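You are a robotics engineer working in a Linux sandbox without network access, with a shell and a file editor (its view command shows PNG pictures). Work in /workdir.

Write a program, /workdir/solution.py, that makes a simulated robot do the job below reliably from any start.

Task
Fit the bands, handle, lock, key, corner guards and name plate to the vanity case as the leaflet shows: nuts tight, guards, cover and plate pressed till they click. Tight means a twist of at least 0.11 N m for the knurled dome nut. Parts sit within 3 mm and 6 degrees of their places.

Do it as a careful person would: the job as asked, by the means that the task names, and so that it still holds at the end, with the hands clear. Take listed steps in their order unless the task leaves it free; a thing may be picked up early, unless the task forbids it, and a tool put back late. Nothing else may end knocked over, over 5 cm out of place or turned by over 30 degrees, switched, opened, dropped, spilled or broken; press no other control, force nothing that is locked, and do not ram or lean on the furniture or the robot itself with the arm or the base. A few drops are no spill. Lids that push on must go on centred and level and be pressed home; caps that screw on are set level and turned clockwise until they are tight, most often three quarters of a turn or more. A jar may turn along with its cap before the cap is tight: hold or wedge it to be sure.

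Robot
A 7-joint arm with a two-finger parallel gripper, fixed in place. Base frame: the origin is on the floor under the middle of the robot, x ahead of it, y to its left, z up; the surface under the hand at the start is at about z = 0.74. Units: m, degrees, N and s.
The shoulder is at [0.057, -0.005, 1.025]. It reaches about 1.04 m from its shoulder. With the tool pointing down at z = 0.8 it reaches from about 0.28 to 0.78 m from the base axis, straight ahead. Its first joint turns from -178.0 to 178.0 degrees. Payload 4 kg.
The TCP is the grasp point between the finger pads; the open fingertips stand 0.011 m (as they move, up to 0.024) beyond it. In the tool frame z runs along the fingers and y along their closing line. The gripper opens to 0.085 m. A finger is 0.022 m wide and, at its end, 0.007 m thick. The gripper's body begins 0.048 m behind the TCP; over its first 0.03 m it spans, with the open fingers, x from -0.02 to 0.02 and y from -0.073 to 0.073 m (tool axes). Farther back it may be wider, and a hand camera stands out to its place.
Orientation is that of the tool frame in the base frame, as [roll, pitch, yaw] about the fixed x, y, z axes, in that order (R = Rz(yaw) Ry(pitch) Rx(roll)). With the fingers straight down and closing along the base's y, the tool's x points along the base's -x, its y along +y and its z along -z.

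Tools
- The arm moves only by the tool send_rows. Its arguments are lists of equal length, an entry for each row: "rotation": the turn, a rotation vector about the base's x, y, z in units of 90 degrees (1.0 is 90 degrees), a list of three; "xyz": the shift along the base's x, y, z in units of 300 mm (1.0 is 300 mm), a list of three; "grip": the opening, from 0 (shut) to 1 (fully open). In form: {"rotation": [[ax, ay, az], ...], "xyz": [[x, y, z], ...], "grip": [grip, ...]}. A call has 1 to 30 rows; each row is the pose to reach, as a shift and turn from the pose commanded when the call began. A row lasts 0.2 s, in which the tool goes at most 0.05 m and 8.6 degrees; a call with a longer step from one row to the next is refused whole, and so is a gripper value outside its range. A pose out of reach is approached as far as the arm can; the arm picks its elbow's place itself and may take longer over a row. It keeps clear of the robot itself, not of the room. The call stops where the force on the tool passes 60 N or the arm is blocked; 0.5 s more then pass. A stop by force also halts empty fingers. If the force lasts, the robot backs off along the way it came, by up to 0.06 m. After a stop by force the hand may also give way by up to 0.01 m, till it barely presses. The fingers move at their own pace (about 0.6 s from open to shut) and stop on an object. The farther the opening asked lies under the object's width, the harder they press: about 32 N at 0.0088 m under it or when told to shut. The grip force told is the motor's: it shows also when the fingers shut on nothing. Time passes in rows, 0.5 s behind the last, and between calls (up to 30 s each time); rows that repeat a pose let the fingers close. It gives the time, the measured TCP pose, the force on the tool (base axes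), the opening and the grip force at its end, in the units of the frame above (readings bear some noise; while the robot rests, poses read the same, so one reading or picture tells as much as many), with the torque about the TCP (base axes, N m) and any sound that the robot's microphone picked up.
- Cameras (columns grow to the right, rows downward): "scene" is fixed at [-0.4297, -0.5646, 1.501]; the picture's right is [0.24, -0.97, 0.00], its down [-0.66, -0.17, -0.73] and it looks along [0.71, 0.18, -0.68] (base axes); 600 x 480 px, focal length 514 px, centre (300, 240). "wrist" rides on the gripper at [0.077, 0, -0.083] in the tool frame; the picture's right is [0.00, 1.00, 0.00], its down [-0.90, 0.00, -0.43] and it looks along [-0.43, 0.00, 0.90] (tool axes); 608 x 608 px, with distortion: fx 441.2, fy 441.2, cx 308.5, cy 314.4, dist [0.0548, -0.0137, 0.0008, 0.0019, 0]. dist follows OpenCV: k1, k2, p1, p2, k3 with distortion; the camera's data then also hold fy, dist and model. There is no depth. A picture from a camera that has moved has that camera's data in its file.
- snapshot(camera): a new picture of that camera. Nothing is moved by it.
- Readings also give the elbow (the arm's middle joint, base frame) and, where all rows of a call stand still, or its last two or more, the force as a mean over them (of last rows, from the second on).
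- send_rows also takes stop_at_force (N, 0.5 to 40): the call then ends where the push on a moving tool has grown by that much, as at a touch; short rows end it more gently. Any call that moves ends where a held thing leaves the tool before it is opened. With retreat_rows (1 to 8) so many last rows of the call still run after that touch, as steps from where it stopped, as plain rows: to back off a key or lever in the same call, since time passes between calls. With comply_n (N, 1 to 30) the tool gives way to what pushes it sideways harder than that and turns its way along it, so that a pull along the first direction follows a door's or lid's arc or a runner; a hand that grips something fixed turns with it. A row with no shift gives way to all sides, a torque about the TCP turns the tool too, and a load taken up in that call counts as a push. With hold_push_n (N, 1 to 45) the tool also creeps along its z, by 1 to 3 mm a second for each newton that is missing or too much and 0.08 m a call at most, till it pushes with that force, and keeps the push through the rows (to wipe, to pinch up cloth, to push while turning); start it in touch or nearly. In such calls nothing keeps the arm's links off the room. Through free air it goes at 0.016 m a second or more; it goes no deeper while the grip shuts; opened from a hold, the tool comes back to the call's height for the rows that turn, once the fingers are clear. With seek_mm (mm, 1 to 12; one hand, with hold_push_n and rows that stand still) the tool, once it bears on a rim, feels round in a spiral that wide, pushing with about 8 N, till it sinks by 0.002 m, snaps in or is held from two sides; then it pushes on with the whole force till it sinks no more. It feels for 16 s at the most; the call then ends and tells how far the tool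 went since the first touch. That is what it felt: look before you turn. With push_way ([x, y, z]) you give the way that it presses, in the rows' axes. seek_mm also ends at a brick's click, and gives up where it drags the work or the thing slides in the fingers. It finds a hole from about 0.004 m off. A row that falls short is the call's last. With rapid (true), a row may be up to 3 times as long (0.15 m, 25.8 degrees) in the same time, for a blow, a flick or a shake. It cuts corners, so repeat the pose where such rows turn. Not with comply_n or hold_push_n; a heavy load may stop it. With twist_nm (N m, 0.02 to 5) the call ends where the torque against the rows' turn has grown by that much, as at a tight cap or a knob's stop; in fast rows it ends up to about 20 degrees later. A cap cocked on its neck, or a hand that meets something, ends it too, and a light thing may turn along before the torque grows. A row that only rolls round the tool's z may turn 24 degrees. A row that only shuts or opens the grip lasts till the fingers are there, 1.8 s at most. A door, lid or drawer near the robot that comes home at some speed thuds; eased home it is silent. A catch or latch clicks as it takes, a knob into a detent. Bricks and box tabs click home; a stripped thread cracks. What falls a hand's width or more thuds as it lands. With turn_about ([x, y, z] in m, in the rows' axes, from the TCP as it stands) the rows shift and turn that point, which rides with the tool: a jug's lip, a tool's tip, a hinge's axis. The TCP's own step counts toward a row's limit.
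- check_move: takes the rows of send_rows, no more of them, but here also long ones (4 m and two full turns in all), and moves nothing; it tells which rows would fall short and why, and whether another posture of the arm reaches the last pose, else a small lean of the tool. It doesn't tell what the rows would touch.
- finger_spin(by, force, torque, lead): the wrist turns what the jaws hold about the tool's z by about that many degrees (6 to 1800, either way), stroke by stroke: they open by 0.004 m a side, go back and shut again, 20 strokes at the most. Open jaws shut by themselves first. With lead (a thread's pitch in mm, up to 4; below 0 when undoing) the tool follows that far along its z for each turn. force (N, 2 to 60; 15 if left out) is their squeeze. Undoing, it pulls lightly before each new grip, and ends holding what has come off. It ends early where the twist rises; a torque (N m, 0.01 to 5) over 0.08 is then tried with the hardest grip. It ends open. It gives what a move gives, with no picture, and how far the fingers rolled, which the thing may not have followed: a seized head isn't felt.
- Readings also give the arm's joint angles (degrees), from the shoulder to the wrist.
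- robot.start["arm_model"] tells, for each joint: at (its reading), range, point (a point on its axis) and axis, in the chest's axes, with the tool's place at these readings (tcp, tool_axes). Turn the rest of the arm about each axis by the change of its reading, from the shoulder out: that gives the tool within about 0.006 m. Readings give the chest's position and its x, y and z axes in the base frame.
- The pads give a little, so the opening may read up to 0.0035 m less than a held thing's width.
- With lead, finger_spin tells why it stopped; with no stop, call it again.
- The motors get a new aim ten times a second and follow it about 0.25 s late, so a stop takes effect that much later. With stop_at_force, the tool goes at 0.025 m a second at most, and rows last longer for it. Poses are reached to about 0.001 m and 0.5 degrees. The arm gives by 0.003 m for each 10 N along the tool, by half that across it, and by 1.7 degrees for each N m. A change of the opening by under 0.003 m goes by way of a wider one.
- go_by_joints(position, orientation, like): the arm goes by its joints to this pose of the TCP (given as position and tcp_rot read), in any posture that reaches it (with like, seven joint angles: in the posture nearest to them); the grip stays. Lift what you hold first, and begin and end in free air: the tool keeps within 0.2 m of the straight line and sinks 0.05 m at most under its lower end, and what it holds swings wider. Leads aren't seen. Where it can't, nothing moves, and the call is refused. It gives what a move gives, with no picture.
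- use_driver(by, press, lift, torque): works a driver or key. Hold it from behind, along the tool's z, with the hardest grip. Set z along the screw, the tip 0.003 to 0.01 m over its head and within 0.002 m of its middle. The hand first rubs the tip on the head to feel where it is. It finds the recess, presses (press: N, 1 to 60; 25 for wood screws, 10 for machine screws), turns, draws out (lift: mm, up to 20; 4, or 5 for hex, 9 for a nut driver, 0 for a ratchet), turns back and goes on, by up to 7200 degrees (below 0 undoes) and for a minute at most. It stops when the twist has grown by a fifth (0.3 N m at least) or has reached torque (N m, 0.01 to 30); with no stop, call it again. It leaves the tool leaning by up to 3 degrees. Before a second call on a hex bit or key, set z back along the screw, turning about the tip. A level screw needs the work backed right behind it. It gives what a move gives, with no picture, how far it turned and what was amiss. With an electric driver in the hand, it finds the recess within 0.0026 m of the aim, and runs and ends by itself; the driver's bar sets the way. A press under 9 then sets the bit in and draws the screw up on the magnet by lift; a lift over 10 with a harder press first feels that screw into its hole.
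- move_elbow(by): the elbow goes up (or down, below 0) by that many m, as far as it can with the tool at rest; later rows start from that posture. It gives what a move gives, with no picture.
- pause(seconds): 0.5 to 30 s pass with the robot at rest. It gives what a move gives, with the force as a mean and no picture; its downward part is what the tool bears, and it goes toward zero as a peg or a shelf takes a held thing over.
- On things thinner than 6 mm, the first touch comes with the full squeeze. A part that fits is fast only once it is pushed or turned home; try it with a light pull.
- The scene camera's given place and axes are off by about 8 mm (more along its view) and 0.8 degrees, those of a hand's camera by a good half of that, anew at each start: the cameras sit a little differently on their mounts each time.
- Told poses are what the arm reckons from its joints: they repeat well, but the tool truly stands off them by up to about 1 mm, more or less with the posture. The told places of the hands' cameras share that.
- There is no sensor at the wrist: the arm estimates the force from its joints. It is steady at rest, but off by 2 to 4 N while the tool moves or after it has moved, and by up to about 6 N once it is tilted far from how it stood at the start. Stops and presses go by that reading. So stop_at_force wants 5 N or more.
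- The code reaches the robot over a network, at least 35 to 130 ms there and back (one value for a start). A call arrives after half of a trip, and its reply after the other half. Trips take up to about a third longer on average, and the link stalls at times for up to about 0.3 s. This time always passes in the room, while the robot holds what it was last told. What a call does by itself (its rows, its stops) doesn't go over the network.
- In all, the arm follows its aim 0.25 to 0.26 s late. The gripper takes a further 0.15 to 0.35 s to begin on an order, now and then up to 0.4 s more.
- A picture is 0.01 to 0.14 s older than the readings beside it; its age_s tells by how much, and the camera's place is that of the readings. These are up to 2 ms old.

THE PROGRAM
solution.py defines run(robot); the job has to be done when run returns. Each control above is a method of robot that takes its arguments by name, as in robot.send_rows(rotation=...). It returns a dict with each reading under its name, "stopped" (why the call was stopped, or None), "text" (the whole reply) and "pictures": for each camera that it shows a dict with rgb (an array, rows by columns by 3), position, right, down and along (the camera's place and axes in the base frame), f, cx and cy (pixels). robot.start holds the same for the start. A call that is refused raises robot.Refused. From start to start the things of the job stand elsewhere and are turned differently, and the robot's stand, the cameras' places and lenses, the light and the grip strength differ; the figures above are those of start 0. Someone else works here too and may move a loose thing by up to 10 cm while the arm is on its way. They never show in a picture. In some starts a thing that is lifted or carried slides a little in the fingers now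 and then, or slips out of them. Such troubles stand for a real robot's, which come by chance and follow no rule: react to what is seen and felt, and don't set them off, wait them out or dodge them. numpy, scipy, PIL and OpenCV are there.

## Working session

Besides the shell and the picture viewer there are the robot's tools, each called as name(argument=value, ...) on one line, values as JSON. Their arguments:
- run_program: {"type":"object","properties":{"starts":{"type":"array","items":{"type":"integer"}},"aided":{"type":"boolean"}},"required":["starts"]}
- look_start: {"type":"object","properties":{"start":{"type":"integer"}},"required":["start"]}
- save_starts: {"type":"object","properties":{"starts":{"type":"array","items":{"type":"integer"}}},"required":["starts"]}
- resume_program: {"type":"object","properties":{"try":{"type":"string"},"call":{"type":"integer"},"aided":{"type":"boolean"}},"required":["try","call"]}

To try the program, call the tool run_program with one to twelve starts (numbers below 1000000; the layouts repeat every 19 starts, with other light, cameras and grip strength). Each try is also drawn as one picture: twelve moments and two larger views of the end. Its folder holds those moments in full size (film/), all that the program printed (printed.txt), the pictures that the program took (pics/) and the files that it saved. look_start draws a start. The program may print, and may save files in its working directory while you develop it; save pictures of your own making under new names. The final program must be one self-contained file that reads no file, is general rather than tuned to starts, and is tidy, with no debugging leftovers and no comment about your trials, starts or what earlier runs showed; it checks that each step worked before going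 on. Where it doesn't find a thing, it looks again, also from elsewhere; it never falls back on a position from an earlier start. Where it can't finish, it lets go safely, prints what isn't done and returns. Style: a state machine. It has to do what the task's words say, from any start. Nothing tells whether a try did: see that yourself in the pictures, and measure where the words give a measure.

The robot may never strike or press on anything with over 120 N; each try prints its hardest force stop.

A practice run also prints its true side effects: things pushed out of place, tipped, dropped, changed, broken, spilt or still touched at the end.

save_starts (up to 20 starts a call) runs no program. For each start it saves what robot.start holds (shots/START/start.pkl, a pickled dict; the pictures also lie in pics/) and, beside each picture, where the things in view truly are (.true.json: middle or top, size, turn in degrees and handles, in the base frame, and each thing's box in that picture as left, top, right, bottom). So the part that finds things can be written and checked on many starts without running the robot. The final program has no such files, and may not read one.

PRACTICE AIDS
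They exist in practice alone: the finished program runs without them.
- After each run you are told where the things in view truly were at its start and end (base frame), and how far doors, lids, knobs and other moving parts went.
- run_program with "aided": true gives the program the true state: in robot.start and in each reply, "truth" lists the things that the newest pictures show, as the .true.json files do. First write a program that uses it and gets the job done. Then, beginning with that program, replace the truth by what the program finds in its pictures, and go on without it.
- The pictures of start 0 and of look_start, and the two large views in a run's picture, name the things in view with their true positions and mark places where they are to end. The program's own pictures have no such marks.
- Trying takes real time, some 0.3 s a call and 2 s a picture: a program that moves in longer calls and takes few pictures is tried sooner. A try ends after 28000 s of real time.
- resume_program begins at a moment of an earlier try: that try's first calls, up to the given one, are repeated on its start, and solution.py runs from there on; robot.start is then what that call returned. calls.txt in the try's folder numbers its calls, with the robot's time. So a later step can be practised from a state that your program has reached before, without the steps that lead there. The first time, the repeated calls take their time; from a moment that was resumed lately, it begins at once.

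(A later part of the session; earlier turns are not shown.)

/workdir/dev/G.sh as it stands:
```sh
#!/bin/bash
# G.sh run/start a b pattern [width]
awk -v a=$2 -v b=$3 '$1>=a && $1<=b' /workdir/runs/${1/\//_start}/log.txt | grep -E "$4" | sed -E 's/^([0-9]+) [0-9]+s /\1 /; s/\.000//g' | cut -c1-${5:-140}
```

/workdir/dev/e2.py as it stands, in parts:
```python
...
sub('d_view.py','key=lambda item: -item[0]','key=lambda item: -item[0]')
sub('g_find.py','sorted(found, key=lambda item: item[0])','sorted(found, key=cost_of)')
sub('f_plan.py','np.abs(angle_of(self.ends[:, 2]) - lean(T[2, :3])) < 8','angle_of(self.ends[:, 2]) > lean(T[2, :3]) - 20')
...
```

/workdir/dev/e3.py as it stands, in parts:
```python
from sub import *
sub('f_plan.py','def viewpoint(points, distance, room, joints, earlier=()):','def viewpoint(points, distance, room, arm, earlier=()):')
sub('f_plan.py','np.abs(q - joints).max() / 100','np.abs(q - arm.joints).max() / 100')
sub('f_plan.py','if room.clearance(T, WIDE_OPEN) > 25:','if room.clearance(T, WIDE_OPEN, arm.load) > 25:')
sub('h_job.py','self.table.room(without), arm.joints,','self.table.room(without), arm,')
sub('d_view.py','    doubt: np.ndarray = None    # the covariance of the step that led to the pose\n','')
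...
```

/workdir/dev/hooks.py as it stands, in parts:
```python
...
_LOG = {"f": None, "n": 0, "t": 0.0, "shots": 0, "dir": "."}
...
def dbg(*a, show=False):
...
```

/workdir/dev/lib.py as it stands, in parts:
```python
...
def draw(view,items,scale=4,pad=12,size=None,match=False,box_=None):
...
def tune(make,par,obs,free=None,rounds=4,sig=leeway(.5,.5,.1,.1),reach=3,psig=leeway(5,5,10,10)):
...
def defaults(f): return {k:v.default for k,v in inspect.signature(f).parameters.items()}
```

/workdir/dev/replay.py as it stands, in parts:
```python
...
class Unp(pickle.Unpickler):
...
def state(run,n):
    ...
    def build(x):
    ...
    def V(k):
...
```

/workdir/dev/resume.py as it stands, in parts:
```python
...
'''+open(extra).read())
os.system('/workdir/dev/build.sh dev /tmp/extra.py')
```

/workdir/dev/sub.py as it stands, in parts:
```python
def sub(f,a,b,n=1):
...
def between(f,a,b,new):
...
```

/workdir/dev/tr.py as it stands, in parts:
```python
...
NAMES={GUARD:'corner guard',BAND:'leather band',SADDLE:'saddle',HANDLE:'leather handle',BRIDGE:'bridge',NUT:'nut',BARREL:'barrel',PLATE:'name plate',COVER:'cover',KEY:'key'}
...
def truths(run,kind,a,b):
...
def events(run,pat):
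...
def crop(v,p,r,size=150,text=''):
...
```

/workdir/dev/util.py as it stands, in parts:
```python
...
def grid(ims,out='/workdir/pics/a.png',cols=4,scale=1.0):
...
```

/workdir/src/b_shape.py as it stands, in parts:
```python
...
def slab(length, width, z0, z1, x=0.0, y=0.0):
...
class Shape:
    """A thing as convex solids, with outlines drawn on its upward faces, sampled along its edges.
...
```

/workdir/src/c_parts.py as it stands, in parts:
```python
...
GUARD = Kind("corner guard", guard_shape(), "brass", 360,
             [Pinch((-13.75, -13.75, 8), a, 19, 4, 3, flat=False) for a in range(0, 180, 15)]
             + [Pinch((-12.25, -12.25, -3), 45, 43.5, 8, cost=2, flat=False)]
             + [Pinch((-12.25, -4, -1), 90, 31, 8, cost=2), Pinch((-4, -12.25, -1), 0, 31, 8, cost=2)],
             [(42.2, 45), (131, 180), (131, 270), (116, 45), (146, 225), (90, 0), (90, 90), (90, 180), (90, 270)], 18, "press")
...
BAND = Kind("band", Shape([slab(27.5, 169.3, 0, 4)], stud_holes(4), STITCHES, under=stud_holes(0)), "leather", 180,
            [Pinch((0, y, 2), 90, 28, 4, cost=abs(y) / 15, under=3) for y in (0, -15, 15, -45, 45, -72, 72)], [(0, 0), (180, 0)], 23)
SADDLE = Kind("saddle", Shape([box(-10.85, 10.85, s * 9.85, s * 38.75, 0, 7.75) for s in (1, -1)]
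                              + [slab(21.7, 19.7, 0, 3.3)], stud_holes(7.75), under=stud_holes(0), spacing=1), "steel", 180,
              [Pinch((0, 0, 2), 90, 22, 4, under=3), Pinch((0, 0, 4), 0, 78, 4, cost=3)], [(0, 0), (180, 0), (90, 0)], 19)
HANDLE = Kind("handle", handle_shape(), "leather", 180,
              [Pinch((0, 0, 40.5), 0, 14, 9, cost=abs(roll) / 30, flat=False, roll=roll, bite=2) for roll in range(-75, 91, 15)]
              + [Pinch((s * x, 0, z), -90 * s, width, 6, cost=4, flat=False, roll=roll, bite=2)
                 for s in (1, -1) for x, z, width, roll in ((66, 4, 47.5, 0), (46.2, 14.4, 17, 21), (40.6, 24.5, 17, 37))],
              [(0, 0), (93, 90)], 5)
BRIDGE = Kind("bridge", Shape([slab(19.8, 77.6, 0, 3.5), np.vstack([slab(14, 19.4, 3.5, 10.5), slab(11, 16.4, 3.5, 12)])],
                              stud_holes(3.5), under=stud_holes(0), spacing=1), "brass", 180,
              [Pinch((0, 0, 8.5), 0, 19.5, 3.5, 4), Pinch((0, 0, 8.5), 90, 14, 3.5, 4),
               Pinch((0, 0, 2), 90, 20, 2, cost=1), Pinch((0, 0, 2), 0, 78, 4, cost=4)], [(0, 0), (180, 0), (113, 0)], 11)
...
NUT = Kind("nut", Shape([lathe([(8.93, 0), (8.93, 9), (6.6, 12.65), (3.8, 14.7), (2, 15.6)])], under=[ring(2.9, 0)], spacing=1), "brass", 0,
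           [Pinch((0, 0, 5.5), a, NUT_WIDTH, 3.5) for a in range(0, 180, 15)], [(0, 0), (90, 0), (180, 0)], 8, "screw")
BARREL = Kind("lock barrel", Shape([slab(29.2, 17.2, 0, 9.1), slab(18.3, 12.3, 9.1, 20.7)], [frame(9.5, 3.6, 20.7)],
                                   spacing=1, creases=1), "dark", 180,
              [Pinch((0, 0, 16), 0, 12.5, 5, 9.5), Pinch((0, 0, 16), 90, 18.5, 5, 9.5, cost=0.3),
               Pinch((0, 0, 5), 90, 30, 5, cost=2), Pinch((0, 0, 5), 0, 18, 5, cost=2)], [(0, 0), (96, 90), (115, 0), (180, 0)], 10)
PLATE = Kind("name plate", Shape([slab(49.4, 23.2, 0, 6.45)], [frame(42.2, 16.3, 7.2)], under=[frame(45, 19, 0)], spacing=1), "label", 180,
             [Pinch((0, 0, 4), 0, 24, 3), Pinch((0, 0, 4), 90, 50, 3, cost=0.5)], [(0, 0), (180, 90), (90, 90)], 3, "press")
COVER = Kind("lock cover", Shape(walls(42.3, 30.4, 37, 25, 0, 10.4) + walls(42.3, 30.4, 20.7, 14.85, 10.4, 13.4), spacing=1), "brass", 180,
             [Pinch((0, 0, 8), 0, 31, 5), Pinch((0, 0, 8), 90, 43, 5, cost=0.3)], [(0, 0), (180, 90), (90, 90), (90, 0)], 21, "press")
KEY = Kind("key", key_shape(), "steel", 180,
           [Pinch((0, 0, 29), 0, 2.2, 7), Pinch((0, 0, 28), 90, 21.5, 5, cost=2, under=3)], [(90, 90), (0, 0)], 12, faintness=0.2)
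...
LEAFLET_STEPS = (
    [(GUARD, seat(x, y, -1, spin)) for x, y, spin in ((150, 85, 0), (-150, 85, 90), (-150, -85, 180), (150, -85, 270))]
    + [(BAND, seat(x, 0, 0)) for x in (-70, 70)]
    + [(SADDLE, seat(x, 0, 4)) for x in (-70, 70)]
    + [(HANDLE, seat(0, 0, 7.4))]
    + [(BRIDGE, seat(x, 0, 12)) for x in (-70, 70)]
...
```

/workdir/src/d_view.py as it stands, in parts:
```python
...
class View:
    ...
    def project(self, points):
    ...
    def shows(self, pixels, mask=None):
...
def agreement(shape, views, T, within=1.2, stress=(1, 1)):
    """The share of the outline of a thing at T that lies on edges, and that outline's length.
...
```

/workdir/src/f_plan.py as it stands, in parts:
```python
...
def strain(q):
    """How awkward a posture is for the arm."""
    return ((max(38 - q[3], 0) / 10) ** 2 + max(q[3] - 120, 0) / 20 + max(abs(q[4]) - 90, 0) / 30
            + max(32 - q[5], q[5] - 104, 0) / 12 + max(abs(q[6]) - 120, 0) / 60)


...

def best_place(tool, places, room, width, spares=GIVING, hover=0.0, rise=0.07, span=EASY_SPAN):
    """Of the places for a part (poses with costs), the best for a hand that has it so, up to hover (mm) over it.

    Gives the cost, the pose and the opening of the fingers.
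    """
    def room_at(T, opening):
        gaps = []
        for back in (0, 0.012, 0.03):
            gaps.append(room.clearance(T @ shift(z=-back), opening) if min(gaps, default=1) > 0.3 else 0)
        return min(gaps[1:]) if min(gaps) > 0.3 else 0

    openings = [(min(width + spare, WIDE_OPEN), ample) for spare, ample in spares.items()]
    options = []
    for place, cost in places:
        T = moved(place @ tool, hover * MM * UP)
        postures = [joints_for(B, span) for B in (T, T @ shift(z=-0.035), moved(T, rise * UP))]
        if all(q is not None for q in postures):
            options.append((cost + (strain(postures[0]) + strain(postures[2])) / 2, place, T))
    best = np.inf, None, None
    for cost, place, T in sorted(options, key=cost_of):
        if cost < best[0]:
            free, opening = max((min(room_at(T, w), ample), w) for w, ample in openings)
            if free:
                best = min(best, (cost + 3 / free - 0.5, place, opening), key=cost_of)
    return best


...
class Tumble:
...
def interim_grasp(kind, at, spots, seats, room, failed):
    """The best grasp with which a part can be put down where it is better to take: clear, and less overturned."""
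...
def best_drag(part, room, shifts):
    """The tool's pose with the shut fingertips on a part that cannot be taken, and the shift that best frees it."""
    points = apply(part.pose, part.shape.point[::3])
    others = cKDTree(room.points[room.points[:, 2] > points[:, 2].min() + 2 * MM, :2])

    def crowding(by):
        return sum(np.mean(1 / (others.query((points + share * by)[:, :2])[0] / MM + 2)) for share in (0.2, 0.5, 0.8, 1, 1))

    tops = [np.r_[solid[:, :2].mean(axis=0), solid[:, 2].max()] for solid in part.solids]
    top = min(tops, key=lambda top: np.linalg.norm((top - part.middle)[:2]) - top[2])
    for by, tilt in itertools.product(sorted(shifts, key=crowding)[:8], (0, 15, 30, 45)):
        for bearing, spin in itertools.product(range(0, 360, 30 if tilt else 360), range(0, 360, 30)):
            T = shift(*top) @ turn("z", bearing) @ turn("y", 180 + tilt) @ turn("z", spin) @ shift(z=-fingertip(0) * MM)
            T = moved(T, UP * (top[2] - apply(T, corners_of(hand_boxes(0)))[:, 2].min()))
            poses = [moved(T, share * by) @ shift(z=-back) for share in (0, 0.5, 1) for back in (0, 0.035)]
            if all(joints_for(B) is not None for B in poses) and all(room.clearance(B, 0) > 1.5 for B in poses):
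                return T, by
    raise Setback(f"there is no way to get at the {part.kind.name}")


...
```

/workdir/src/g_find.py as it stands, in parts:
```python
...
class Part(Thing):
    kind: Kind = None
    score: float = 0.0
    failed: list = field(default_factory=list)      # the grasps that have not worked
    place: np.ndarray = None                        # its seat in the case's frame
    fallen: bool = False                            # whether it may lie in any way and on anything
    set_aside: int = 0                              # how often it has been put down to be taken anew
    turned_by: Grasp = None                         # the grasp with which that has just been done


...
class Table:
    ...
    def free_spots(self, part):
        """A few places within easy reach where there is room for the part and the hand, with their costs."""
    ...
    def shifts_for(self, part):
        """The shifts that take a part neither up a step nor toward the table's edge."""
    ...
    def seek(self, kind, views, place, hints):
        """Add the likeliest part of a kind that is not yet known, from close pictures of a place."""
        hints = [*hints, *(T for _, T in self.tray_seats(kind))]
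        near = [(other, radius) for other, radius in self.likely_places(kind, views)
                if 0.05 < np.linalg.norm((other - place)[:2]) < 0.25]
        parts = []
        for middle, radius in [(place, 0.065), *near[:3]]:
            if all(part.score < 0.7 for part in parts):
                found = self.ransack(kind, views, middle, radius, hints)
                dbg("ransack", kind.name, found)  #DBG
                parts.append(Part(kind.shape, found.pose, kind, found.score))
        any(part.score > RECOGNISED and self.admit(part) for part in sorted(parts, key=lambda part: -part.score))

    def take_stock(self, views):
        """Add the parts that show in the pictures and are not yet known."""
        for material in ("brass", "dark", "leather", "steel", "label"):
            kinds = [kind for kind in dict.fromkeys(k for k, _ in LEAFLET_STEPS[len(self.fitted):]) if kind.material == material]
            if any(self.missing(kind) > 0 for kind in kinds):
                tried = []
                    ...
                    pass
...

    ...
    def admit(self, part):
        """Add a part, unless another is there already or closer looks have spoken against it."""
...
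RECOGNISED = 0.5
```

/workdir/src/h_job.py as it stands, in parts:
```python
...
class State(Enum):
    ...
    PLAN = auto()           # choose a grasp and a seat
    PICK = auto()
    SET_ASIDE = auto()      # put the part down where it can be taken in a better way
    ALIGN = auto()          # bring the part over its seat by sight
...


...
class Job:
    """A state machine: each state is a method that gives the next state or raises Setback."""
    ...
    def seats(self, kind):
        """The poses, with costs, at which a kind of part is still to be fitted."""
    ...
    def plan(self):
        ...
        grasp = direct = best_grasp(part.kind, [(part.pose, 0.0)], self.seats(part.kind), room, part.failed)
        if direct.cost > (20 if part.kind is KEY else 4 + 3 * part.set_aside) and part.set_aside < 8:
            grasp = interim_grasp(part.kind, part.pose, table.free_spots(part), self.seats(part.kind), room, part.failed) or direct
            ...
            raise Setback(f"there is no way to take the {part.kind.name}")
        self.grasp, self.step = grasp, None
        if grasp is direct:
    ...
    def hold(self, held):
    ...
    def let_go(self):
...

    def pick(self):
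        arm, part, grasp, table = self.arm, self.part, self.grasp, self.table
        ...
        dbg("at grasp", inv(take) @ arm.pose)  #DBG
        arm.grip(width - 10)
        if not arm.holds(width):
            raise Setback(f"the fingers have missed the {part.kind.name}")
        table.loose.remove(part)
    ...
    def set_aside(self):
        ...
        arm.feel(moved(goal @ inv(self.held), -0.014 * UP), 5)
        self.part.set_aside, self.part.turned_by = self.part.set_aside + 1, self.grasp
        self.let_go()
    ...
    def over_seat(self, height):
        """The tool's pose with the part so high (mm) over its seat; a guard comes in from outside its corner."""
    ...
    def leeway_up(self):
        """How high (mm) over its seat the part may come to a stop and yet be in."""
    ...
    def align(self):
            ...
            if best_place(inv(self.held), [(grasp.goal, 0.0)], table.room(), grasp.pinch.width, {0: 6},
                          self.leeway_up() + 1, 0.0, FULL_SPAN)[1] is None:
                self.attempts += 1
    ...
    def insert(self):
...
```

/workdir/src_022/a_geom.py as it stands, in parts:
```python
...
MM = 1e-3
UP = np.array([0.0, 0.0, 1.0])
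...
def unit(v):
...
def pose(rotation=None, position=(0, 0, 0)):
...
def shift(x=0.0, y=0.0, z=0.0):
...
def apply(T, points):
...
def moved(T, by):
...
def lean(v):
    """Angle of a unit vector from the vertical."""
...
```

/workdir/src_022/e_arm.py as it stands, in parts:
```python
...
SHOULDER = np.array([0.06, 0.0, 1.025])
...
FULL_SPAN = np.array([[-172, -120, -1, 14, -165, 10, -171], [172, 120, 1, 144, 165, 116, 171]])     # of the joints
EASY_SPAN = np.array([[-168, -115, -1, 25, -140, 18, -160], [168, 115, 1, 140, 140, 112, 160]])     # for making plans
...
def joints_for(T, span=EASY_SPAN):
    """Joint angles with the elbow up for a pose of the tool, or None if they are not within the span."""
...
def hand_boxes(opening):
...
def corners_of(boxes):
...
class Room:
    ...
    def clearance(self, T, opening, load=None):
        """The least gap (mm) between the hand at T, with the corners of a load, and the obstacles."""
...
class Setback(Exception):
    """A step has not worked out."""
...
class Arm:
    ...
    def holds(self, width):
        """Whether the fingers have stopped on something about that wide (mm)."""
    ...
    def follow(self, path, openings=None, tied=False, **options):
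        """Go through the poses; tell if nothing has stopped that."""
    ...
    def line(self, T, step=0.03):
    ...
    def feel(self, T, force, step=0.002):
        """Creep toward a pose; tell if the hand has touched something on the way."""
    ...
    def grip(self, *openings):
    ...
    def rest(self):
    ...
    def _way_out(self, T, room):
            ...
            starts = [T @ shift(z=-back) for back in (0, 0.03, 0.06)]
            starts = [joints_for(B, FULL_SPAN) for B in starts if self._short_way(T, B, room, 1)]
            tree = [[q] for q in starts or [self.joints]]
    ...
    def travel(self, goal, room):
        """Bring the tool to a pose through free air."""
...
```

```bash
cd /workdir && cat > /tmp/e1.py <<'E'
import sys; sys.path.insert(0,'/workdir/dev')
from sub import *
sub('f_plan.py','''    return ((max(38 - q[3], 0) / 10) ** 2 + max(q[3] - 120, 0) / 20 + max(abs(q[4]) - 90, 0) / 30
            + max(32 - q[5], q[5] - 104, 0) / 12 + max(abs(q[6]) - 120, 0) / 60)''','''    return ((max(38 - q[3], 0) / 10) ** 2 + max(q[3] - 120, 0) / 20 + max(abs(q[4]) - 90, 0) / 30
            + max(32 - q[5], q[5] - 104, 0) / 12 + max(abs(q[6]) - 120, 0) / 60
            + 16 * np.any((q <= EASY_SPAN[0]) | (q >= EASY_SPAN[1])))''')
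sub('f_plan.py',', rise=0.07, span=EASY_SPAN):',', rise=0.07):')
sub('f_plan.py','joints_for(B, span) for B','joints_for(B, FULL_SPAN) for B')
sub('h_job.py','self.leeway_up() + 1, 0.0, FULL_SPAN)[1]','self.leeway_up() + 1, 0.0)[1]')
between('f_plan.py','''    def crowding(by):''','''    tops =''','''    def drawback(by):
        gaps = [others.query((points + share * by)[:, :2])[0] / MM for share in (0.2, 0.5, 0.8, 1, 1)]
        return np.mean(1 / np.add(gaps, 2)) + 0.5 * max(np.linalg.norm((part.middle + by - SHOULDER)[:2]), 0.65)

''')
sub('f_plan.py','key=crowding','key=drawback')
sub('h_job.py','''    PICK = auto()
''','''    DRAG = auto()           # pull a part that cannot be taken into the open
    PICK = auto()
''')
between('h_job.py','''        if direct.cost > (20 if''','''        self.grasp, self.step = grasp, None''','''        if direct.cost > (4 + 3 * part.shifts) * (4 if part.kind is KEY else 1) and part.shifts < PATIENCE:
            grasp = interim_grasp(part.kind, part.pose, table.free_spots(part), self.seats(part.kind), room, part.failed) or direct
            if grasp.goal is None:
                return State.DRAG
        if grasp.goal is None:
            raise Setback(f"there is no way to take the {part.kind.name}")
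''')
sub('h_job.py','self.part.set_aside, self.part.turned_by = self.part.set_aside + 1, self.grasp','self.part.shifts, self.part.turned_by = self.part.shifts + 1, self.grasp')
sub('g_find.py','''    set_aside: int = 0                              # how often it has been put down to be taken anew
    turned_by: Grasp = None                         # the grasp with which that has just been done''','''    shifts: int = 0                                 # how often it has been moved so as to be taken anew
    turned_by: Grasp = None                         # the grasp with which it has just been set aside''')
sub('h_job.py','''    def pick(self):''','''    def drag(self):
        arm, part, table = self.arm, self.part, self.table
        part.score, part.shifts = part.score - 0.3, part.shifts + 1
        T, by = best_drag(part, table.room(part), table.shifts_for(part))
        arm.grip(0)
        arm.travel(T @ shift(z=-0.035), table.room())
        if arm.feel(T @ shift(z=0.012), 5, 0.004):
            arm.follow([moved(arm.aim, -1.5 * MM * UP)], tied=True)
        arm.feel(moved(arm.aim, by), 14, 0.005)
        dbg("DRAGGED", by, arm.pose[:3, 3] - T[:3, 3])  #DBG
        part.pose = moved(part.pose, (arm.pose - T)[:3, 3] * (1, 1, 0))
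        arm.line(arm.aim @ shift(z=-0.035), step=0.012)
        return State.INSPECT

    def pick(self):''')
sub('h_job.py','''        arm.grip(width - 10)
        if not arm.holds(width):
            raise Setback(f"the fingers have missed''','''        overlap = (apply(part.pose, part.shape.corners)[:, 2].max() - apply(take, corners_of(hand_boxes(width)))[:, 2].min()) / MM
        squeeze = np.clip(2.5 * overlap, 4, 10)
        squeeze = getattr(self, "squeeze", lambda s: s)(squeeze)  #DBG
        arm.grip(width - squeeze)
        dbg("SQUEEZE", part.kind.name, float(width), overlap, lean(-take[:3, 2]), float(squeeze), arm.opening)  #DBG
        if not arm.holds(width):
            raise Setback(f"the fingers have missed''')
between('g_find.py','''        any(part.score > RECOGNISED and''','''    def take_stock''','''        for part in sorted(parts, key=lambda part: -part.score):
            if part.score > RECOGNISED and self.admit(part):
                break

''')
E
python3 /tmp/e1.py
cat > dev/x_chaos.py <<'E'
# practice only: drops parts on purpose to exercise the recovery
import os
PATIENCE = 6
_CH = {"due": False, "left": {}, "rng": None, "home": {}}
_MODES = {
 "K": ([15, 18], {BARREL: 2, KEY: 4}),
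 "L": ([15, 16, 17, 18], {BARREL: 1, PLATE: 3, COVER: 2, KEY: 1}),
 "B": ([4, 6, 9, 11], {BAND: 2, SADDLE: 2, BRIDGE: 2, NUT: 2}),
 "H": ([4, 5, 6, 7, 8], {BAND: 2, HANDLE: 2}),
 "G": ([0, 1, 2, 3], {GUARD: 5}),
}
_ORDER = "@ORDER@"
_pick0, _insert0, _finish0, _plan0, _verify0, _init0 = Job.pick, Job.insert, Job.finish, Job.plan, Job.verify, Job.__init__
def _init1(self, robot):
    for k in range(99):
        try: os.mkdir("/tmp/chaos_@STAMP@_%d" % k); break
        except FileExistsError: pass
        except OSError: k = int(abs(robot.start["pictures"]["wrist"]["f"]) * 1e4); break
    _CH["rng"] = np.random.default_rng(@STAMP@ + k); mode = _ORDER[k % len(_ORDER)]
    idx, left = _MODES[mode]; _CH["left"] = dict(left); print("mode", mode, k)
    steps = [LEAFLET_STEPS[i] for i in idx]
    LEAFLET_STEPS[:] = steps + [s for i, s in enumerate(LEAFLET_STEPS) if i not in idx]
    _init0(self, robot); self.todo = steps
def _drop(self):
    arm, rng, kind = self.arm, _CH["rng"], self.part.kind
    A, B, room = _CH["home"][kind], self.over_seat(60), self.table.room()
    for _ in range(200):
        share = rng.uniform(0, 0.9) ** 1.5
        T = between(pose(arm.aim[:3, :3], A[:3, 3]), B, share); T[:2, 3] += rng.normal(0, 0.015, 2); T[2, 3] = rng.uniform(0.82, 0.96)
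        if joints_for(T) is not None and room.clearance(T, 60, arm.load) > 30: break
    else: T = arm.aim
    arm.travel(T, room); _CH["left"][kind] -= 1; _CH["due"] = False
    way = unit((B - A)[:3, 3] * (1, 1, 0)) * rng.uniform(0, 0.006); wide = min(arm.opening + 14, 85)
    at = apply(arm.pose @ self.held, kind.shape.middle); self.hold(None)
    arm.follow([moved(arm.aim, way * k) for k in range(1, 5)], [wide] * 4); arm.rest()
    dbg("DROP", kind.name, arm.pose); self.setbacks = 0; self.astray = at
    raise Setback("chaos")
def _pick1(self):
    kind = self.part.kind
    if kind not in _CH["home"]: _CH["home"][kind] = self.part.pose; _CH["due"] = _CH["left"].get(kind, 0) > 0
    nxt = _pick0(self)
    if nxt is State.ALIGN and _CH["due"]: _drop(self)
    return nxt
def _insert1(self):
    dbg("READY", self.part.kind.name)
    if self.part.kind.fastening and _CH["left"].get(self.part.kind, 0): _drop(self)
    return _insert0(self)
def _verify1(self):
    nxt = _verify0(self); part = self.part; dbg("DONE", part.kind.name)
    if _CH["left"].get(part.kind, 0) and not part.kind.fastening:
        self.table.fitted.remove(part); part.pose = self.table.case.pose @ part.pose; part.fallen, part.shifts, part.failed = False, 5, []
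        self.table.loose.append(part); self.todo.insert(0, self.step); _CH["due"] = True
    return nxt
def _screw1(self):
    self.let_go(); self.todo = []
    return State.FINISH
def _finish1(self):
    _finish0(self)
    if not self.todo: return State.END
    kind = self.todo[0][0]; dbg("GAVE UP", kind.name)
    self.todo = [s for s in self.todo if s[0] is not kind and kind in (PLATE, COVER, GUARD)]
    self.setbacks = 0; self.astray = None
    return State.CHOOSE if self.todo else State.END
Job.__init__, Job.pick, Job.insert, Job.finish, Job.screw, Job.verify = _init1, _pick1, _insert1, _finish1, _screw1, _verify1
Job.review = lambda self: State.FINISH
E
cat > dev/chaos.sh <<'E'
#!/bin/bash
# chaos.sh ORDER
cd /workdir; sed -e "s/@ORDER@/$1/; s/@STAMP@/$(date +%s)/g" dev/x_chaos.py > /tmp/x_chaos.py; dev/build.sh dev /tmp/x_chaos.py
E
chmod +x dev/chaos.sh; dev/chaos.sh K
```

```text
2617 solution.py
```

run_program(starts=[0,6,14], aided=true)

```text
start 0: the program ran to its end; ended at 907 s after 486 calls; force stops 0; side effects: none; picture: runs/023_start0/film.png
truly, at the start (base frame, m): red vanity case middle [0.362, -0.481, 0.794], turned 133.0 degrees; tan leather band middle [0.578, -0.041, 0.76], turned -134.0 degrees; tan leather band middle [0.536, -0.084, 0.76], turned -134.0 degrees; tan leather handle middle [0.523, -0.237, 0.776], turned -94.0 degrees; brass handle bridge middle [0.408, -0.174, 0.755], turned 136.0 degrees; brass handle bridge middle [0.541, -0.404, 0.746], turned -10.0 degrees; steel lock barrel middle [0.184, -0.348, 0.75], turned 37.0 degrees; small case key middle [0.035, -0.657, 0.767], turned -135.0 degrees; steel handle saddle middle [0.638, -0.175, 0.762], turned -134.0 degrees; steel handle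 saddle middle [0.676, -0.135, 0.762], turned -134.0 degrees; brass corner guard middle [0.062, -0.728, 0.758], turned 48.0 degrees; brass corner guard middle [0.045, -0.56, 0.758], turned -107.0 degrees; knurled dome nut middle [0.225, -0.315, 0.748], turned -155.0 degrees; knurled dome nut middle [0.335, -0.631, 0.748], turned -154.0 degrees; knurled dome nut middle [0.268, -0.81, 0.748], turned -62.0 degrees; knurled dome nut middle [0.219, -0.504, 0.748], turned 176.0 degrees
truly, at the end (base frame, m): red vanity case middle [0.362, -0.481, 0.794], turned 133.0 degrees; tan leather band middle [0.578, -0.041, 0.76], turned -134.0 degrees; tan leather band middle [0.536, -0.084, 0.76], turned -134.0 degrees; tan leather handle middle [0.523, -0.237, 0.776], turned -94.0 degrees; brass handle bridge middle [0.408, -0.174, 0.755], turned 136.0 degrees; brass handle bridge middle [0.541, -0.404, 0.746], turned -10.0 degrees; steel lock barrel middle [0.403, -0.442, 0.835], turned -47.0 degrees; small case key middle [0.454, -0.354, 0.741], turned -41.0 degrees; steel handle saddle middle [0.638, -0.175, 0.762], turned -134.0 degrees; steel handle saddle middle [0.676, -0.135, 0.762], turned -134.0 degrees; brass corner guard middle [0.062, -0.728, 0.758], turned 48.0 degrees; brass corner guard middle [0.045, -0.56, 0.758], turned -107.0 degrees; knurled dome nut middle [0.225, -0.315, 0.748], turned -155.0 degrees; knurled dome nut middle [0.335, -0.631, 0.748], turned -154.0 degrees; knurled dome nut middle [0.268, -0.81, 0.748], turned -62.0 degrees; knurled dome nut middle [0.219, -0.504, 0.748], turned 176.0 degrees
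mode K 2
Giving up: the fingers have met something.

start 6: the program ran to its end; ended at 725 s after 315 calls; force stops 0; side effects: none; picture: runs/023_start6/film.png
truly, at the start (base frame, m): red vanity case middle [0.36, -0.283, 0.794], turned -91.0 degrees; tan leather band middle [0.631, 0.012, 0.76], turned -135.0 degrees; tan leather band middle [0.589, -0.03, 0.76], turned -135.0 degrees; tan leather handle middle [0.524, -0.092, 0.782], turned -45.0 degrees; brass handle bridge middle [0.537, -0.48, 0.746], turned 150.0 degrees; brass handle bridge middle [0.791, -0.018, 0.746], turned 161.0 degrees; steel lock barrel middle [0.26, -0.474, 0.759], turned -99.0 degrees; small case key middle [0.105, -0.586, 0.767], turned -135.0 degrees; steel handle saddle middle [0.689, -0.123, 0.762], turned -135.0 degrees; steel handle saddle middle [0.728, -0.084, 0.762], turned -135.0 degrees; brass corner guard middle [0.475, -0.45, 0.749], turned 176.0 degrees; brass corner guard middle [0.05, -0.588, 0.758], turned 29.0 degrees; knurled dome nut middle [0.433, -0.62, 0.748], turned -32.0 degrees; knurled dome nut middle [0.122, -0.317, 0.748], turned -44.0 degrees; knurled dome nut middle [0.046, -0.719, 0.748], turned -128.0 degrees; knurled dome nut middle [0.373, -0.801, 0.748], turned 101.0 degrees
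truly, at the end (base frame, m): red vanity case middle [0.36, -0.283, 0.794], turned -91.0 degrees; tan leather band middle [0.631, 0.012, 0.76], turned -135.0 degrees; tan leather band middle [0.589, -0.03, 0.76], turned -135.0 degrees; tan leather handle middle [0.524, -0.092, 0.782], turned -45.0 degrees; brass handle bridge middle [0.537, -0.48, 0.746], turned 150.0 degrees; brass handle bridge middle [0.791, -0.018, 0.746], turned 161.0 degrees; steel lock barrel middle [0.268, -0.447, 0.753], turned -101.0 degrees; small case key middle [0.105, -0.586, 0.767], turned -135.0 degrees; steel handle saddle middle [0.689, -0.123, 0.762], turned -135.0 degrees; steel handle saddle middle [0.728, -0.084, 0.762], turned -135.0 degrees; brass corner guard middle [0.475, -0.45, 0.749], turned 176.0 degrees; brass corner guard middle [0.05, -0.588, 0.758], turned 29.0 degrees; knurled dome nut middle [0.433, -0.62, 0.748], turned -32.0 degrees; knurled dome nut middle [0.122, -0.317, 0.748], turned -44.0 degrees; knurled dome nut middle [0.046, -0.719, 0.748], turned -128.0 degrees; knurled dome nut middle [0.373, -0.801, 0.748], turned 101.0 degrees
mode K 1
Giving up: the lock barrel is not where it was.

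start 14: the program ran to its end; ended at 1155 s after 609 calls; force stops 0; side effects: none; picture: runs/023_start14/film.png
truly, at the start (base frame, m): red vanity case middle [0.522, -0.38, 0.794], turned -135.0 degrees; tan leather band middle [0.688, 0.021, 0.76], turned -136.0 degrees; tan leather band middle [0.645, -0.021, 0.76], turned -136.0 degrees; tan leather handle middle [0.411, -0.182, 0.764], turned 123.0 degrees; brass handle bridge middle [0.859, -0.037, 0.746], turned -108.0 degrees; brass handle bridge middle [0.774, -0.244, 0.751], turned 29.0 degrees; steel lock barrel middle [0.346, -0.261, 0.75], turned -139.0 degrees; small case key middle [0.141, -0.55, 0.767], turned -135.0 degrees; steel handle saddle middle [0.743, -0.114, 0.762], turned -136.0 degrees; steel handle saddle middle [0.782, -0.076, 0.762], turned -136.0 degrees; brass corner guard middle [0.417, -0.297, 0.749], turned 134.0 degrees; brass corner guard middle [-0.022, -0.482, 0.749], turned 166.0 degrees; knurled dome nut middle [0.139, -0.467, 0.757], turned -154.0 degrees; knurled dome nut middle [0.071, -0.598, 0.748], turned -174.0 degrees; knurled dome nut middle [0.085, -0.367, 0.748], turned 47.0 degrees; knurled dome nut middle [0.272, -0.233, 0.748], turned 162.0 degrees
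truly, at the end (base frame, m): red vanity case middle [0.522, -0.38, 0.794], turned -135.0 degrees; tan leather band middle [0.688, 0.021, 0.76], turned -136.0 degrees; tan leather band middle [0.645, -0.021, 0.76], turned -136.0 degrees; tan leather handle middle [0.411, -0.179, 0.764], turned 125.0 degrees; brass handle bridge middle [0.859, -0.037, 0.746], turned -108.0 degrees; brass handle bridge middle [0.774, -0.244, 0.751], turned 29.0 degrees; steel lock barrel middle [0.483, -0.341, 0.835], turned -135.0 degrees; small case key middle [-0.01, -0.58, 0.741], turned -111.0 degrees; steel handle saddle middle [0.743, -0.114, 0.762], turned -136.0 degrees; steel handle saddle middle [0.782, -0.076, 0.762], turned -136.0 degrees; brass corner guard middle [0.427, -0.301, 0.749], turned -140.0 degrees; brass corner guard middle [-0.022, -0.482, 0.749], turned 166.0 degrees; knurled dome nut middle [0.139, -0.467, 0.757], turned -154.0 degrees; knurled dome nut middle [0.071, -0.598, 0.748], turned -174.0 degrees; knurled dome nut middle [0.085, -0.367, 0.748], turned 47.0 degrees; knurled dome nut middle [0.272, -0.233, 0.748], turned 162.0 degrees
mode K 0
Giving up: the fingers have met something.
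```

```bash
cd /workdir; cat > dev/story.py <<'E'
"compact event story of runs: story.py RUN[/start] [a b]"
import re,glob,sys
R,_,S=sys.argv[1].partition('/'); lo,hi=map(int,sys.argv[2:4] or (0,99999))
AB=[('chaos',''),('not where it was','nw'),('not to be seen','ns'),('slipped','slip'),('not in the fingers','nif'),('missed','missed'),('met something','met'),('has been moved','moved'),('cannot be fitted','cantfit'),('does not go in','nogo'),('does not sit in its','notsit'),('does not sit in the f','badheld'),('no way to','NOWAY'),('is stuck','stuck'),('in the way','inway'),('fallen short','short'),('not clicked','noclick'),('keep still','unstill'),('taken the thread','nothread'),('no free way','nofree')]
for f in sorted(glob.glob(f'/workdir/runs/{R}_start{S or "*"}/log.txt')):
    out=['\n#'+f.split('start')[1].split('/')[0]]
    for l in open(f):
        w=l.split()
        if len(w)<3 or not w[0].isdigit() or not lo<=int(w[0])<=hi: continue
        n,tag=w[0],w[2]
        if tag=='DROP': out.append('\n %s:%s'%(l.split('DROP ')[1].split(' [')[0].split()[-1].upper(),n))
        elif tag=='SETBACK':
            a=next((b for a,b in AB if a in l),l.strip()[-30:])
            if a: out.append(a+':'+n)
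        elif tag=='SQUEEZE': out.append('p%d/%d'%(float(w[-5]),float(w[-3])))
        elif tag in('READY','DONE','DRAGGED','SOUGHT','GAVE'): out.append(tag.lower()+(':'+n)*(tag!='READY'))
        elif tag=='==' and w[3]=='SET_ASIDE': out.append('aside:'+n)
        elif 'Traceback' in l: out.append('CRASH')
    print(' '.join(out),end='')
print()
E
python3 dev/story.py 023
```

```text
#0 nw:38 p18/5 
 BARREL:63 p33/0 aside:88 p12/0 ready done:123 p12/4 
 BARREL:140 p12/5 ready done:178 p2/2 
 KEY:195 p21/0 missed:219 p2/5 aside:240 p21/53 ready done:285 p2/5 
 KEY:300 p21/45 ready done:344 p2/0 
 KEY:359 p21/48 ready notsit:406 nw:413 dragged:431 met:446 met:465 met:484 gave:485
#14 p12/0 
 BARREL:50 p12/0 ready done:83 p12/3 
 BARREL:98 p33/27 aside:123 p12/0 ready done:160 p2/2 
 KEY:177 p2/4 ready done:217 p2/0 
 KEY:232 p21/4 aside:255 p21/66 ready done:302 p2/0 
 KEY:316 p21/0 aside:339 slip:341 p21/6 aside:366 p21/66 ready done:409 p2/0 
 KEY:424 dragged:448 nw:456 dragged:478 nw:486 dragged:510 nw:518 dragged:540 p21/23 slip:559 p21/24 aside:586 met:608 gave:609
#6 p12/0 
 BARREL:52 p12/0 ready done:85 p12/1 
 BARREL:100 nw:115 nw:128 ns:197 ns:280 nw:314 gave:315
```

```bash
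cd /workdir && dev/G.sh 023/0 380 470 'grasp|match|held|lowered|seated|fitted|SETB|DRAG|SQUE|stop' 150; dev/G.sh 023/0 205 219 'SQUE|send' 150
```

```text
380    . send_rows 2 {'stop_at_force': 5} w24.1 F [ 0.2 -0.2  1.2] Mz -0.030 z773.2 q -48,59,25,94,53,32,51 in row 2: the force on the tool changed by
380 at grasp [-0.21 0.59 -1.45 | -0.0 -0.1 -0.0]
381 SQUEEZE key 21.500 9.741 48.001 10 22.100
382    . send_rows 7 {'stop_at_force': 8} w22.1 F [ 0.6 -1.1 -1.6] Mz -0.180 z802.8 q -49,55,25,95,52,34,54 
386 held Fit(0.85 241 [395.8 -450.3 887.4 y-46.8 t12.5]) [0.09 0.14 6.02 | 0.1 12.5 -0.1] alt 0.762 0.756 0.937
388    . send_rows 8 {'stop_at_force': 8} w22.1 F [ 1.  -0.2  0. ] Mz -0.030 z900.1 q -36,44,-3,74,33,71,-117 
389 held Fit(0.84 241 [402.6 -442.3 851.6 y-46.5 t0.1]) [-0.09 -0.25 -0.00 | 0.0 0.1 -0.1] alt 1.040 1.001 0.939
391    . send_rows 10 {'stop_at_force': 6} w22.1 F [2.3 0.1 2.4] Mz -0.060 z879.1 q -36,46,-3,75,33,69,-118 
391 lowered key [-0.41 0.80 -3.39 | 0.0 -0.1 -0.2] 0 
392 held Fit(0.81 215 [403.4 -441.1 830.6 y-46.9 t0.0]) [-0.04 0.48 -0.00 | 0.0 -0.0 -0.0] alt 1.014 0.998 0.935
392 seated [-0.89 0.85 -3.41 | 0.0 -0.1 -0.1]
399 fitted key Fit(0.22 396 [402.8 -444.3 833.6 y-46.9 t0.1]) [0.10 -1.43 -0.29 | 0.0 0.0 -0.0]
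406 fitted key Fit(0.23 607 [402.2 -443.9 833.2 y-46.8 t0.1]) [-0.46 -1.41 -0.74 | 0.0 -0.0 -0.0]
406 SETBACK VERIFY key the key does not sit in its place
413 match key Fit(0.29 359 [407.2 -417.4 828.8 y39.3 t90.2])
413 SETBACK INSPECT key the key is not where it was
426 match key Fit(0.72 876 [455.7 -399.6 743.3 y142.3 t94.1])
426 == DRAG key
429    . send_rows 12 {'stop_at_force': 5} w0.0 F [ 0.4 -0.5 -0.2] Mz 0.020 z768.7 q -23,62,20,65,9,66,-119 in row 12: the force on the tool changed b
431    . send_rows 15 {'stop_at_force': 14} w0.0 F [ 0.9 -2.2  4.5] Mz 0.020 z768.4 q -16,60,21,72,8,65,-125 
431 DRAGGED [0.012 0.069 0.   ] [ 0.011  0.068 -0.002]
439 match key Fit(0.74 977 [466.9 -341.7 740.5 y-42.5 t86.9])
439 grasp key 21.500 [0.0 24.7 27.6 y90.0 t108.0] 33.500 10.693 10.693 [0.00 -56.00 9.00 | 0.0 0.0 0.0] [403.5 -443.3 833.9 y-46.8 t0.1]
444 before grasp Fit(0.63 1397 [467.1 -341.8 741.9 y-42.7 t90.0]) (0.719 399.473)
446    . send_rows 5 {'stop_at_force': 8} w33.7 F [0.7 0.3 0.1] Mz 0.070 z771.6 q -55,50,-3,86,-20,48,114 in row 5: the force on the tool changed by a
446 SETBACK PICK key the fingers have met something
458 match key Fit(0.67 1059 [466.8 -341.1 744.2 y-41.7 t94.7])
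458 grasp key 21.500 [0.0 24.7 27.6 y90.0 t108.0] 33.500 12.693 12.693 [0.00 -56.00 9.00 | 0.0 0.0 0.0] [403.5 -443.3 833.9 y-46.8 t0.1]
463 before grasp Fit(0.60 1461 [467.0 -341.3 741.3 y-41.8 t90.0]) (0.720 397.451)
465    . send_rows 5 {'stop_at_force': 8} w33.3 F [0.  0.2 1. ] Mz 0.010 z772.0 q -54,50,-2,86,-20,49,115 in row 5: the force on the tool changed by a
465 SETBACK PICK key the fingers have met something
206    . send_rows 8  w85.1 F [0.8 0.  0.6] Mz 0.170 z843.9 q -97,59,-1,48,-14,74,-78 
208    . send_rows 7  w85.1 F [1.3 0.6 0.4] Mz -0.060 z841.9 q -104,47,-3,82,-34,40,-98 
210    . send_rows 1  w33.7 F [2.1 0.6 0.9] Mz -0.110 z841.7 q -104,47,-3,82,-34,40,-98 
211    . send_rows 3  w33.7 F [1.6 1.  0.6] Mz -0.150 z909.7 q -103,41,-1,78,-31,48,-103 
213    . send_rows 4  w33.7 F [0.4 0.  0.1] Mz 0.120 z808.7 q -89,60,-1,50,1,68,46 
215    . send_rows 1  w33.7 F [ 0.3 -1.1 -0.4] Mz 0.020 z791.2 q -89,62,-1,50,1,67,47 
216    . send_rows 5 {'stop_at_force': 8} w33.7 F [ 1.  -0.9  0.5] Mz 0.030 z772.5 q -89,63,-1,51,1,65,47 
217    . send_rows 1  w23.8 F [ 0.7 -1.1  1.7] Mz 0.090 z773.3 q -89,63,-1,51,1,65,47 
218    . send_rows 2 {'stop_at_force': 5} w23.8 F [ 0.8 -1.1  1. ] Mz 0.060 z773.4 q -89,63,-1,51,1,65,47 in row 2: the force on the tool changed by a
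219    . send_rows 1  w15.5 F [ 0.8 -1.5  2.8] Mz 0.070 z775.7 q -89,63,-1,50,1,65,47 
219 SQUEEZE key 21.500 2.500 0.001 6.251 15.500
```

```bash
cd /workdir && dev/G.sh 023/14 436 458 'grasp|match|held|lowered|seated|fitted|SETB|DRAG|SQUE|stop' 150; dev/G.sh 023/6 100 200 'match|ransack' 120; cat > dev/cr.py <<'E'
"crops: cr.py run/start kind a b [radius_mm] [max]"
from tr import *
ims=[]
for spec in sys.argv[1:]:
    r,kn,a,b,*rest=spec.split(':'); run=r.replace('/','_start'); kind=[k for k in NAMES if kn in k.name][0]; a,b=int(a),int(b)
    job=state(run,b); rad=float(rest[0])*MM if rest else kind.shape.radius*1.8
    for k in [k for k in job.shots if a<=k<=b]:
        v=job.V(k); ts=truths(run,kind,k,k) or truths(run,kind,a,b)
        p=min([np.array(t['centre']) for t in ts],key=lambda p:np.linalg.norm(p-job.part.middle),default=job.part.middle)
        if v.shows(v.project(p),v.whole): ims.append(crop(v,p,rad,200,'%s:%d t%s'%(r,k,ts[0]['tilt'] if len(ts)==1 else '')))
grid(ims[:21],cols=7)
E
./py dev/cr.py 023/0:key:385:446 023/6:barrel:100:128
```

```text
441 match key Fit(0.69 962 [365.1 -401.2 746.3 y160.0 t99.0])
441 == DRAG key
446    . send_rows 12 {'stop_at_force': 5} w0.0 F [-0.2  1.1  1.7] Mz -0.040 z768.2 q -62,42,-4,107,-24,24,50 in row 11: the force on the tool changed
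448    . send_rows 15 {'stop_at_force': 14} w0.0 F [0.3 2.  0.3] Mz -0.200 z766.7 q -69,38,-10,120,-25,16,56 
448 DRAGGED [-0.054  0.045  0.   ] [-0.053  0.045 -0.004]
456 match key Fit(0.04 762 [292.3 -334.7 744.0 y106.3 t26.5])
456 SETBACK INSPECT key the key is not where it was
108 ransack lock barrel Fit(0.67 592 [268.7 -437.4 756.7 y77.2 t114.6])
115 match lock barrel Fit(0.48 1115 [269.5 -437.2 757.4 y79.1 t115.0])
122 ransack lock barrel Fit(0.62 834 [268.5 -437.9 757.6 y78.3 t114.7])
122 ransack lock barrel Fit(0.53 397 [94.9 -347.9 770.3 y51.1 t127.7])
128 match lock barrel Fit(0.46 1088 [269.7 -436.9 757.3 y79.3 t115.4])
135 ransack lock barrel Fit(0.65 623 [268.6 -437.5 757.2 y77.0 t115.0])
163 ransack lock barrel Fit(0.32 1111 [-46.0 -971.2 751.9 y-133.3 t103.1])
163 ransack lock barrel Fit(0.36 1406 [-89.7 -858.5 741.5 y140.4 t17.2])
163 ransack lock barrel Fit(0.36 249 [-140.5 -803.9 753.7 y-7.4 t105.6])
163 ransack lock barrel Fit(0.37 980 [22.9 -939.5 747.8 y135.9 t88.6])
171 ransack lock barrel Fit(0.35 977 [609.4 219.1 759.6 y45.1 t155.3])
171 ransack lock barrel Fit(0.32 1021 [516.5 128.9 767.6 y45.3 t117.4])
171 ransack lock barrel Fit(0.33 882 [439.5 30.6 748.6 y-134.6 t88.8])
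171 ransack lock barrel Fit(0.38 1146 [644.3 254.4 759.5 y45.3 t155.6])
179 ransack lock barrel Fit(0.63 942 [269.4 -437.4 757.0 y75.2 t115.6])
185 ransack lock barrel Fit(0.32 903 [228.3 -170.2 771.4 y-136.7 t157.3])
185 ransack lock barrel Fit(0.38 1176 [117.6 -280.3 776.8 y45.4 t172.2])
185 ransack lock barrel Fit(0.20 757 [84.6 -280.5 761.4 y-24.0 t100.5])
191 ransack lock barrel Fit(0.38 1044 [-231.9 -693.9 774.1 y136.4 t172.1])
191 ransack lock barrel Fit(0.31 963 [-168.9 -577.1 746.8 y45.4 t82.6])
191 ransack lock barrel Fit(0.31 915 [-108.6 -838.3 767.4 y139.6 t155.3])
191 ransack lock barrel Fit(0.41 260 [-147.2 -559.1 759.7 y-146.2 t141.7])
197 ransack lock barrel Fit(0.34 1299 [-78.5 -852.4 739.4 y135.8 t6.8])
197 ransack lock barrel Fit(0.30 1390 [5.6 -935.5 739.3 y-45.1 t8.0])
197 ransack lock barrel Fit(0.36 578 [-179.0 -780.7 770.4 y-1.9 t89.9])
197 ransack lock barrel Fit(0.37 925 [-95.9 -834.3 756.5 y-44.1 t172.2])
```

View /workdir/pics/a.png

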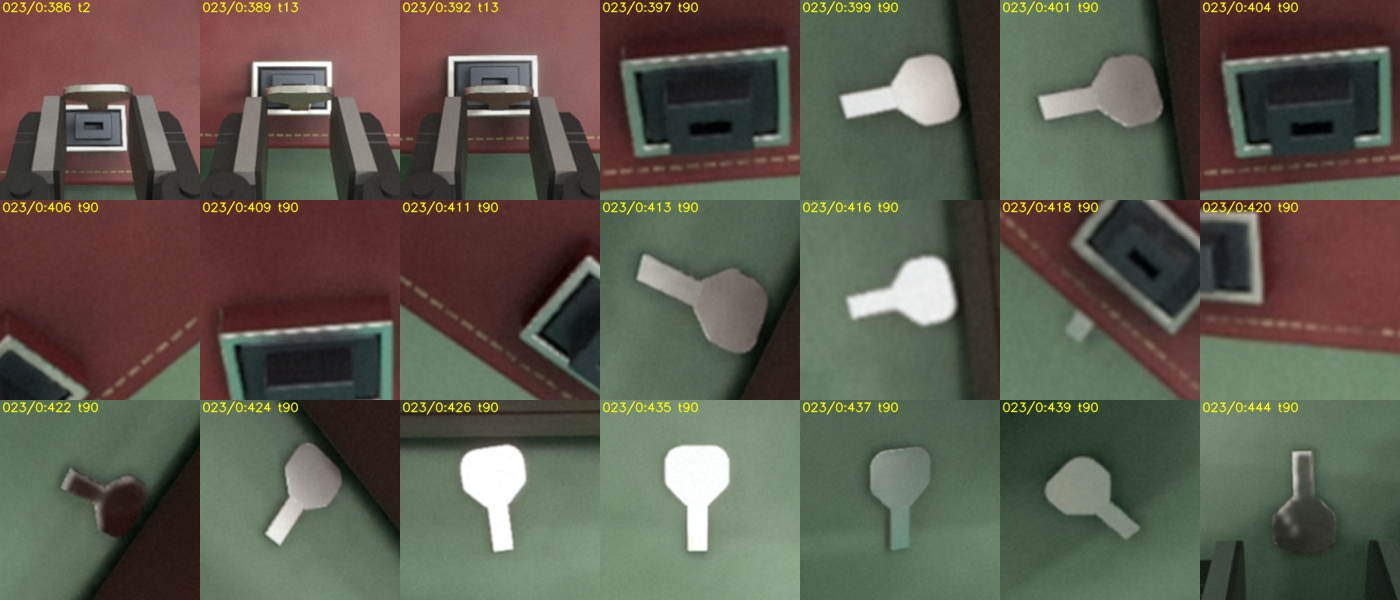

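```bash
cd /workdir && grep -h "SQUEEZE key 21" runs/023*/log.txt | cut -d' ' -f1,6-; cat > /tmp/t.py <<'E'
from tr import *
for a,b in ((430,441),(450,470),(480,500),(512,530),(542,556),(560,580),(590,608)): print(a,[(np.round(t['centre'],3),t['tilt']) for t in truths('023_start14',KEY,a,b)])
def mk(a=4.1,z1=15.7,w=10.7,z2=23.3,z3=32.4,w2=7.1,H=36,t=1.1):
    head = np.array([[s * x, y, z] for s in (1, -1) for y in (-t, t) for x, z in ((a, z1), (w, z2), (w, z3), (w2, H))])
    return Shape([head, slab(2*a, 2*t, 0, z1)], spacing=1, creases=1)
obs=[]
for run,n in (('023_start0',439),('023_start0',320),('023_start14',276),('023_start14',383),('023_start0',258)):
    n=[k for k,_ in events(run,'match key') if k>=n-12][0]
    job=state(run,n); lib._LOG['print']=False; ks=[k for k in job.shots if k<=n][-3:]; obs.append([[job.V(k) for k in ks],job.part.pose])
par,out=tune(mk,defaults(mk),obs,free='a z1 w z2 z3 w2 H'.split())
print([round(float(agreement(mk(**par),[v],T)[0]),2) for v,T in out]); print([round(float(agreement(KEY.shape,[v],T)[0]),2) for v,T in out])
ims=[draw(v,[(mk(**par),T)],size=230) for v,T in out[:6]]
job=state('023_start6',115); 
for k in [k for k in job.shots if 102<k<=115]: ims.append(crop(job.V(k),np.array([.268,-.447,.753]),.035,230))
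grid(ims,cols=6)
E
./py /tmp/t.py; dev/G.sh 023/14 470 545 'DRAGG|stop' 130;  grep -h " lowered " runs/02[01]*/log.txt | sed -E 's/.*lowered ([a-z ]+) \[[^ ]+ [^ ]+ ([^ ]+) .*/\2 \1/' | sort -n | head -8 | tr '\n' ';'
```

```text
219 2.500 0.001 6.251 15.500
267 1.800 53.999 4.500 22.100
326 2.761 45.549 6.904 22.100
381 9.741 48.001 10.000 22.100
254 4.174 4.117 10.000 21.700
284 1.800 66.000 4.500 22.000
338 2.500 0.001 6.251 22.000
365 2.511 6.000 6.278 22.000
391 1.800 66.000 4.501 22.000
558 2.673 23.999 6.683 22.000
585 2.673 24.000 6.682 22.000
430 [(array([ 0.37 , -0.384,  0.741]), 90)]
450 [(array([ 0.37 , -0.384,  0.741]), 90)]
480 [(array([ 0.371, -0.385,  0.741]), 90)]
512 [(array([ 0.371, -0.385,  0.741]), 90)]
542 [(array([ 0.326, -0.351,  0.741]), 90)]
560 [(array([ 0.325, -0.356,  0.741]), 90)]
590 [(array([-0.01 , -0.58 ,  0.778]), 81), (array([-0.01 , -0.58 ,  0.741]), 90)]
a=3.38(0.02), z1=14.91(0.09), w=10.73(0.03), z2=22.49(0.10), z3=31.42(0.12), w2=7.21(0.11), H=35.05(0.08) | med res 0.30
[0.96, 0.71, 0.82, 0.87, 0.89, 0.74, 0.94, 0.76, 0.77, 0.84, 0.79, 0.8, 0.74, 0.84, 0.81]
[0.6, 0.48, 0.59, 0.61, 0.58, 0.58, 0.55, 0.53, 0.53, 0.48, 0.55, 0.58, 0.43, 0.55, 0.54]
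476    . send_rows 12 {'stop_at_force': 5} w0.0 F [-1.3  1.7  0.7] Mz -0.100 z768.2 q -62,42,-4,107,-23,24,49 in row 12: the force
478    . send_rows 15 {'stop_at_force': 14} w0.0 F [ 1.3  1.  -0.5] Mz -0.020 z766.3 q -70,38,-10,120,-24,16,55 
478 DRAGGED [-0.054  0.045  0.   ] [-0.053  0.045 -0.003]
508    . send_rows 12 {'stop_at_force': 5} w0.0 F [-0.8  0.9  2.5] Mz -0.020 z768.2 q -61,42,-3,107,-24,24,50 in row 12: the force
510    . send_rows 15 {'stop_at_force': 14} w0.0 F [ 0.1  0.6 -0.3] Mz -0.110 z766.4 q -69,38,-9,119,-25,16,56 
510 DRAGGED [-0.054  0.045  0.   ] [-0.053  0.045 -0.004]
538    . send_rows 12 {'stop_at_force': 5} w0.0 F [-2.   0.7  1.8] Mz -0.070 z765.1 q -27,42,9,120,89,18,127 in row 12: the force 
540    . send_rows 15 {'stop_at_force': 14} w0.0 F [-0.9  1.1  0.7] Mz 0.130 z762.9 q -30,40,2,133,113,25,100 
540 DRAGGED [-0.054  0.045  0.   ] [-0.054  0.044 -0.004]
-1.74 corner guard;-1.60 corner guard;-1.32 corner guard;-1.24 corner guard;-1.24 corner guard;-1.15 corner guard;-1.14 corner guard;-1.08 lock cover;
```

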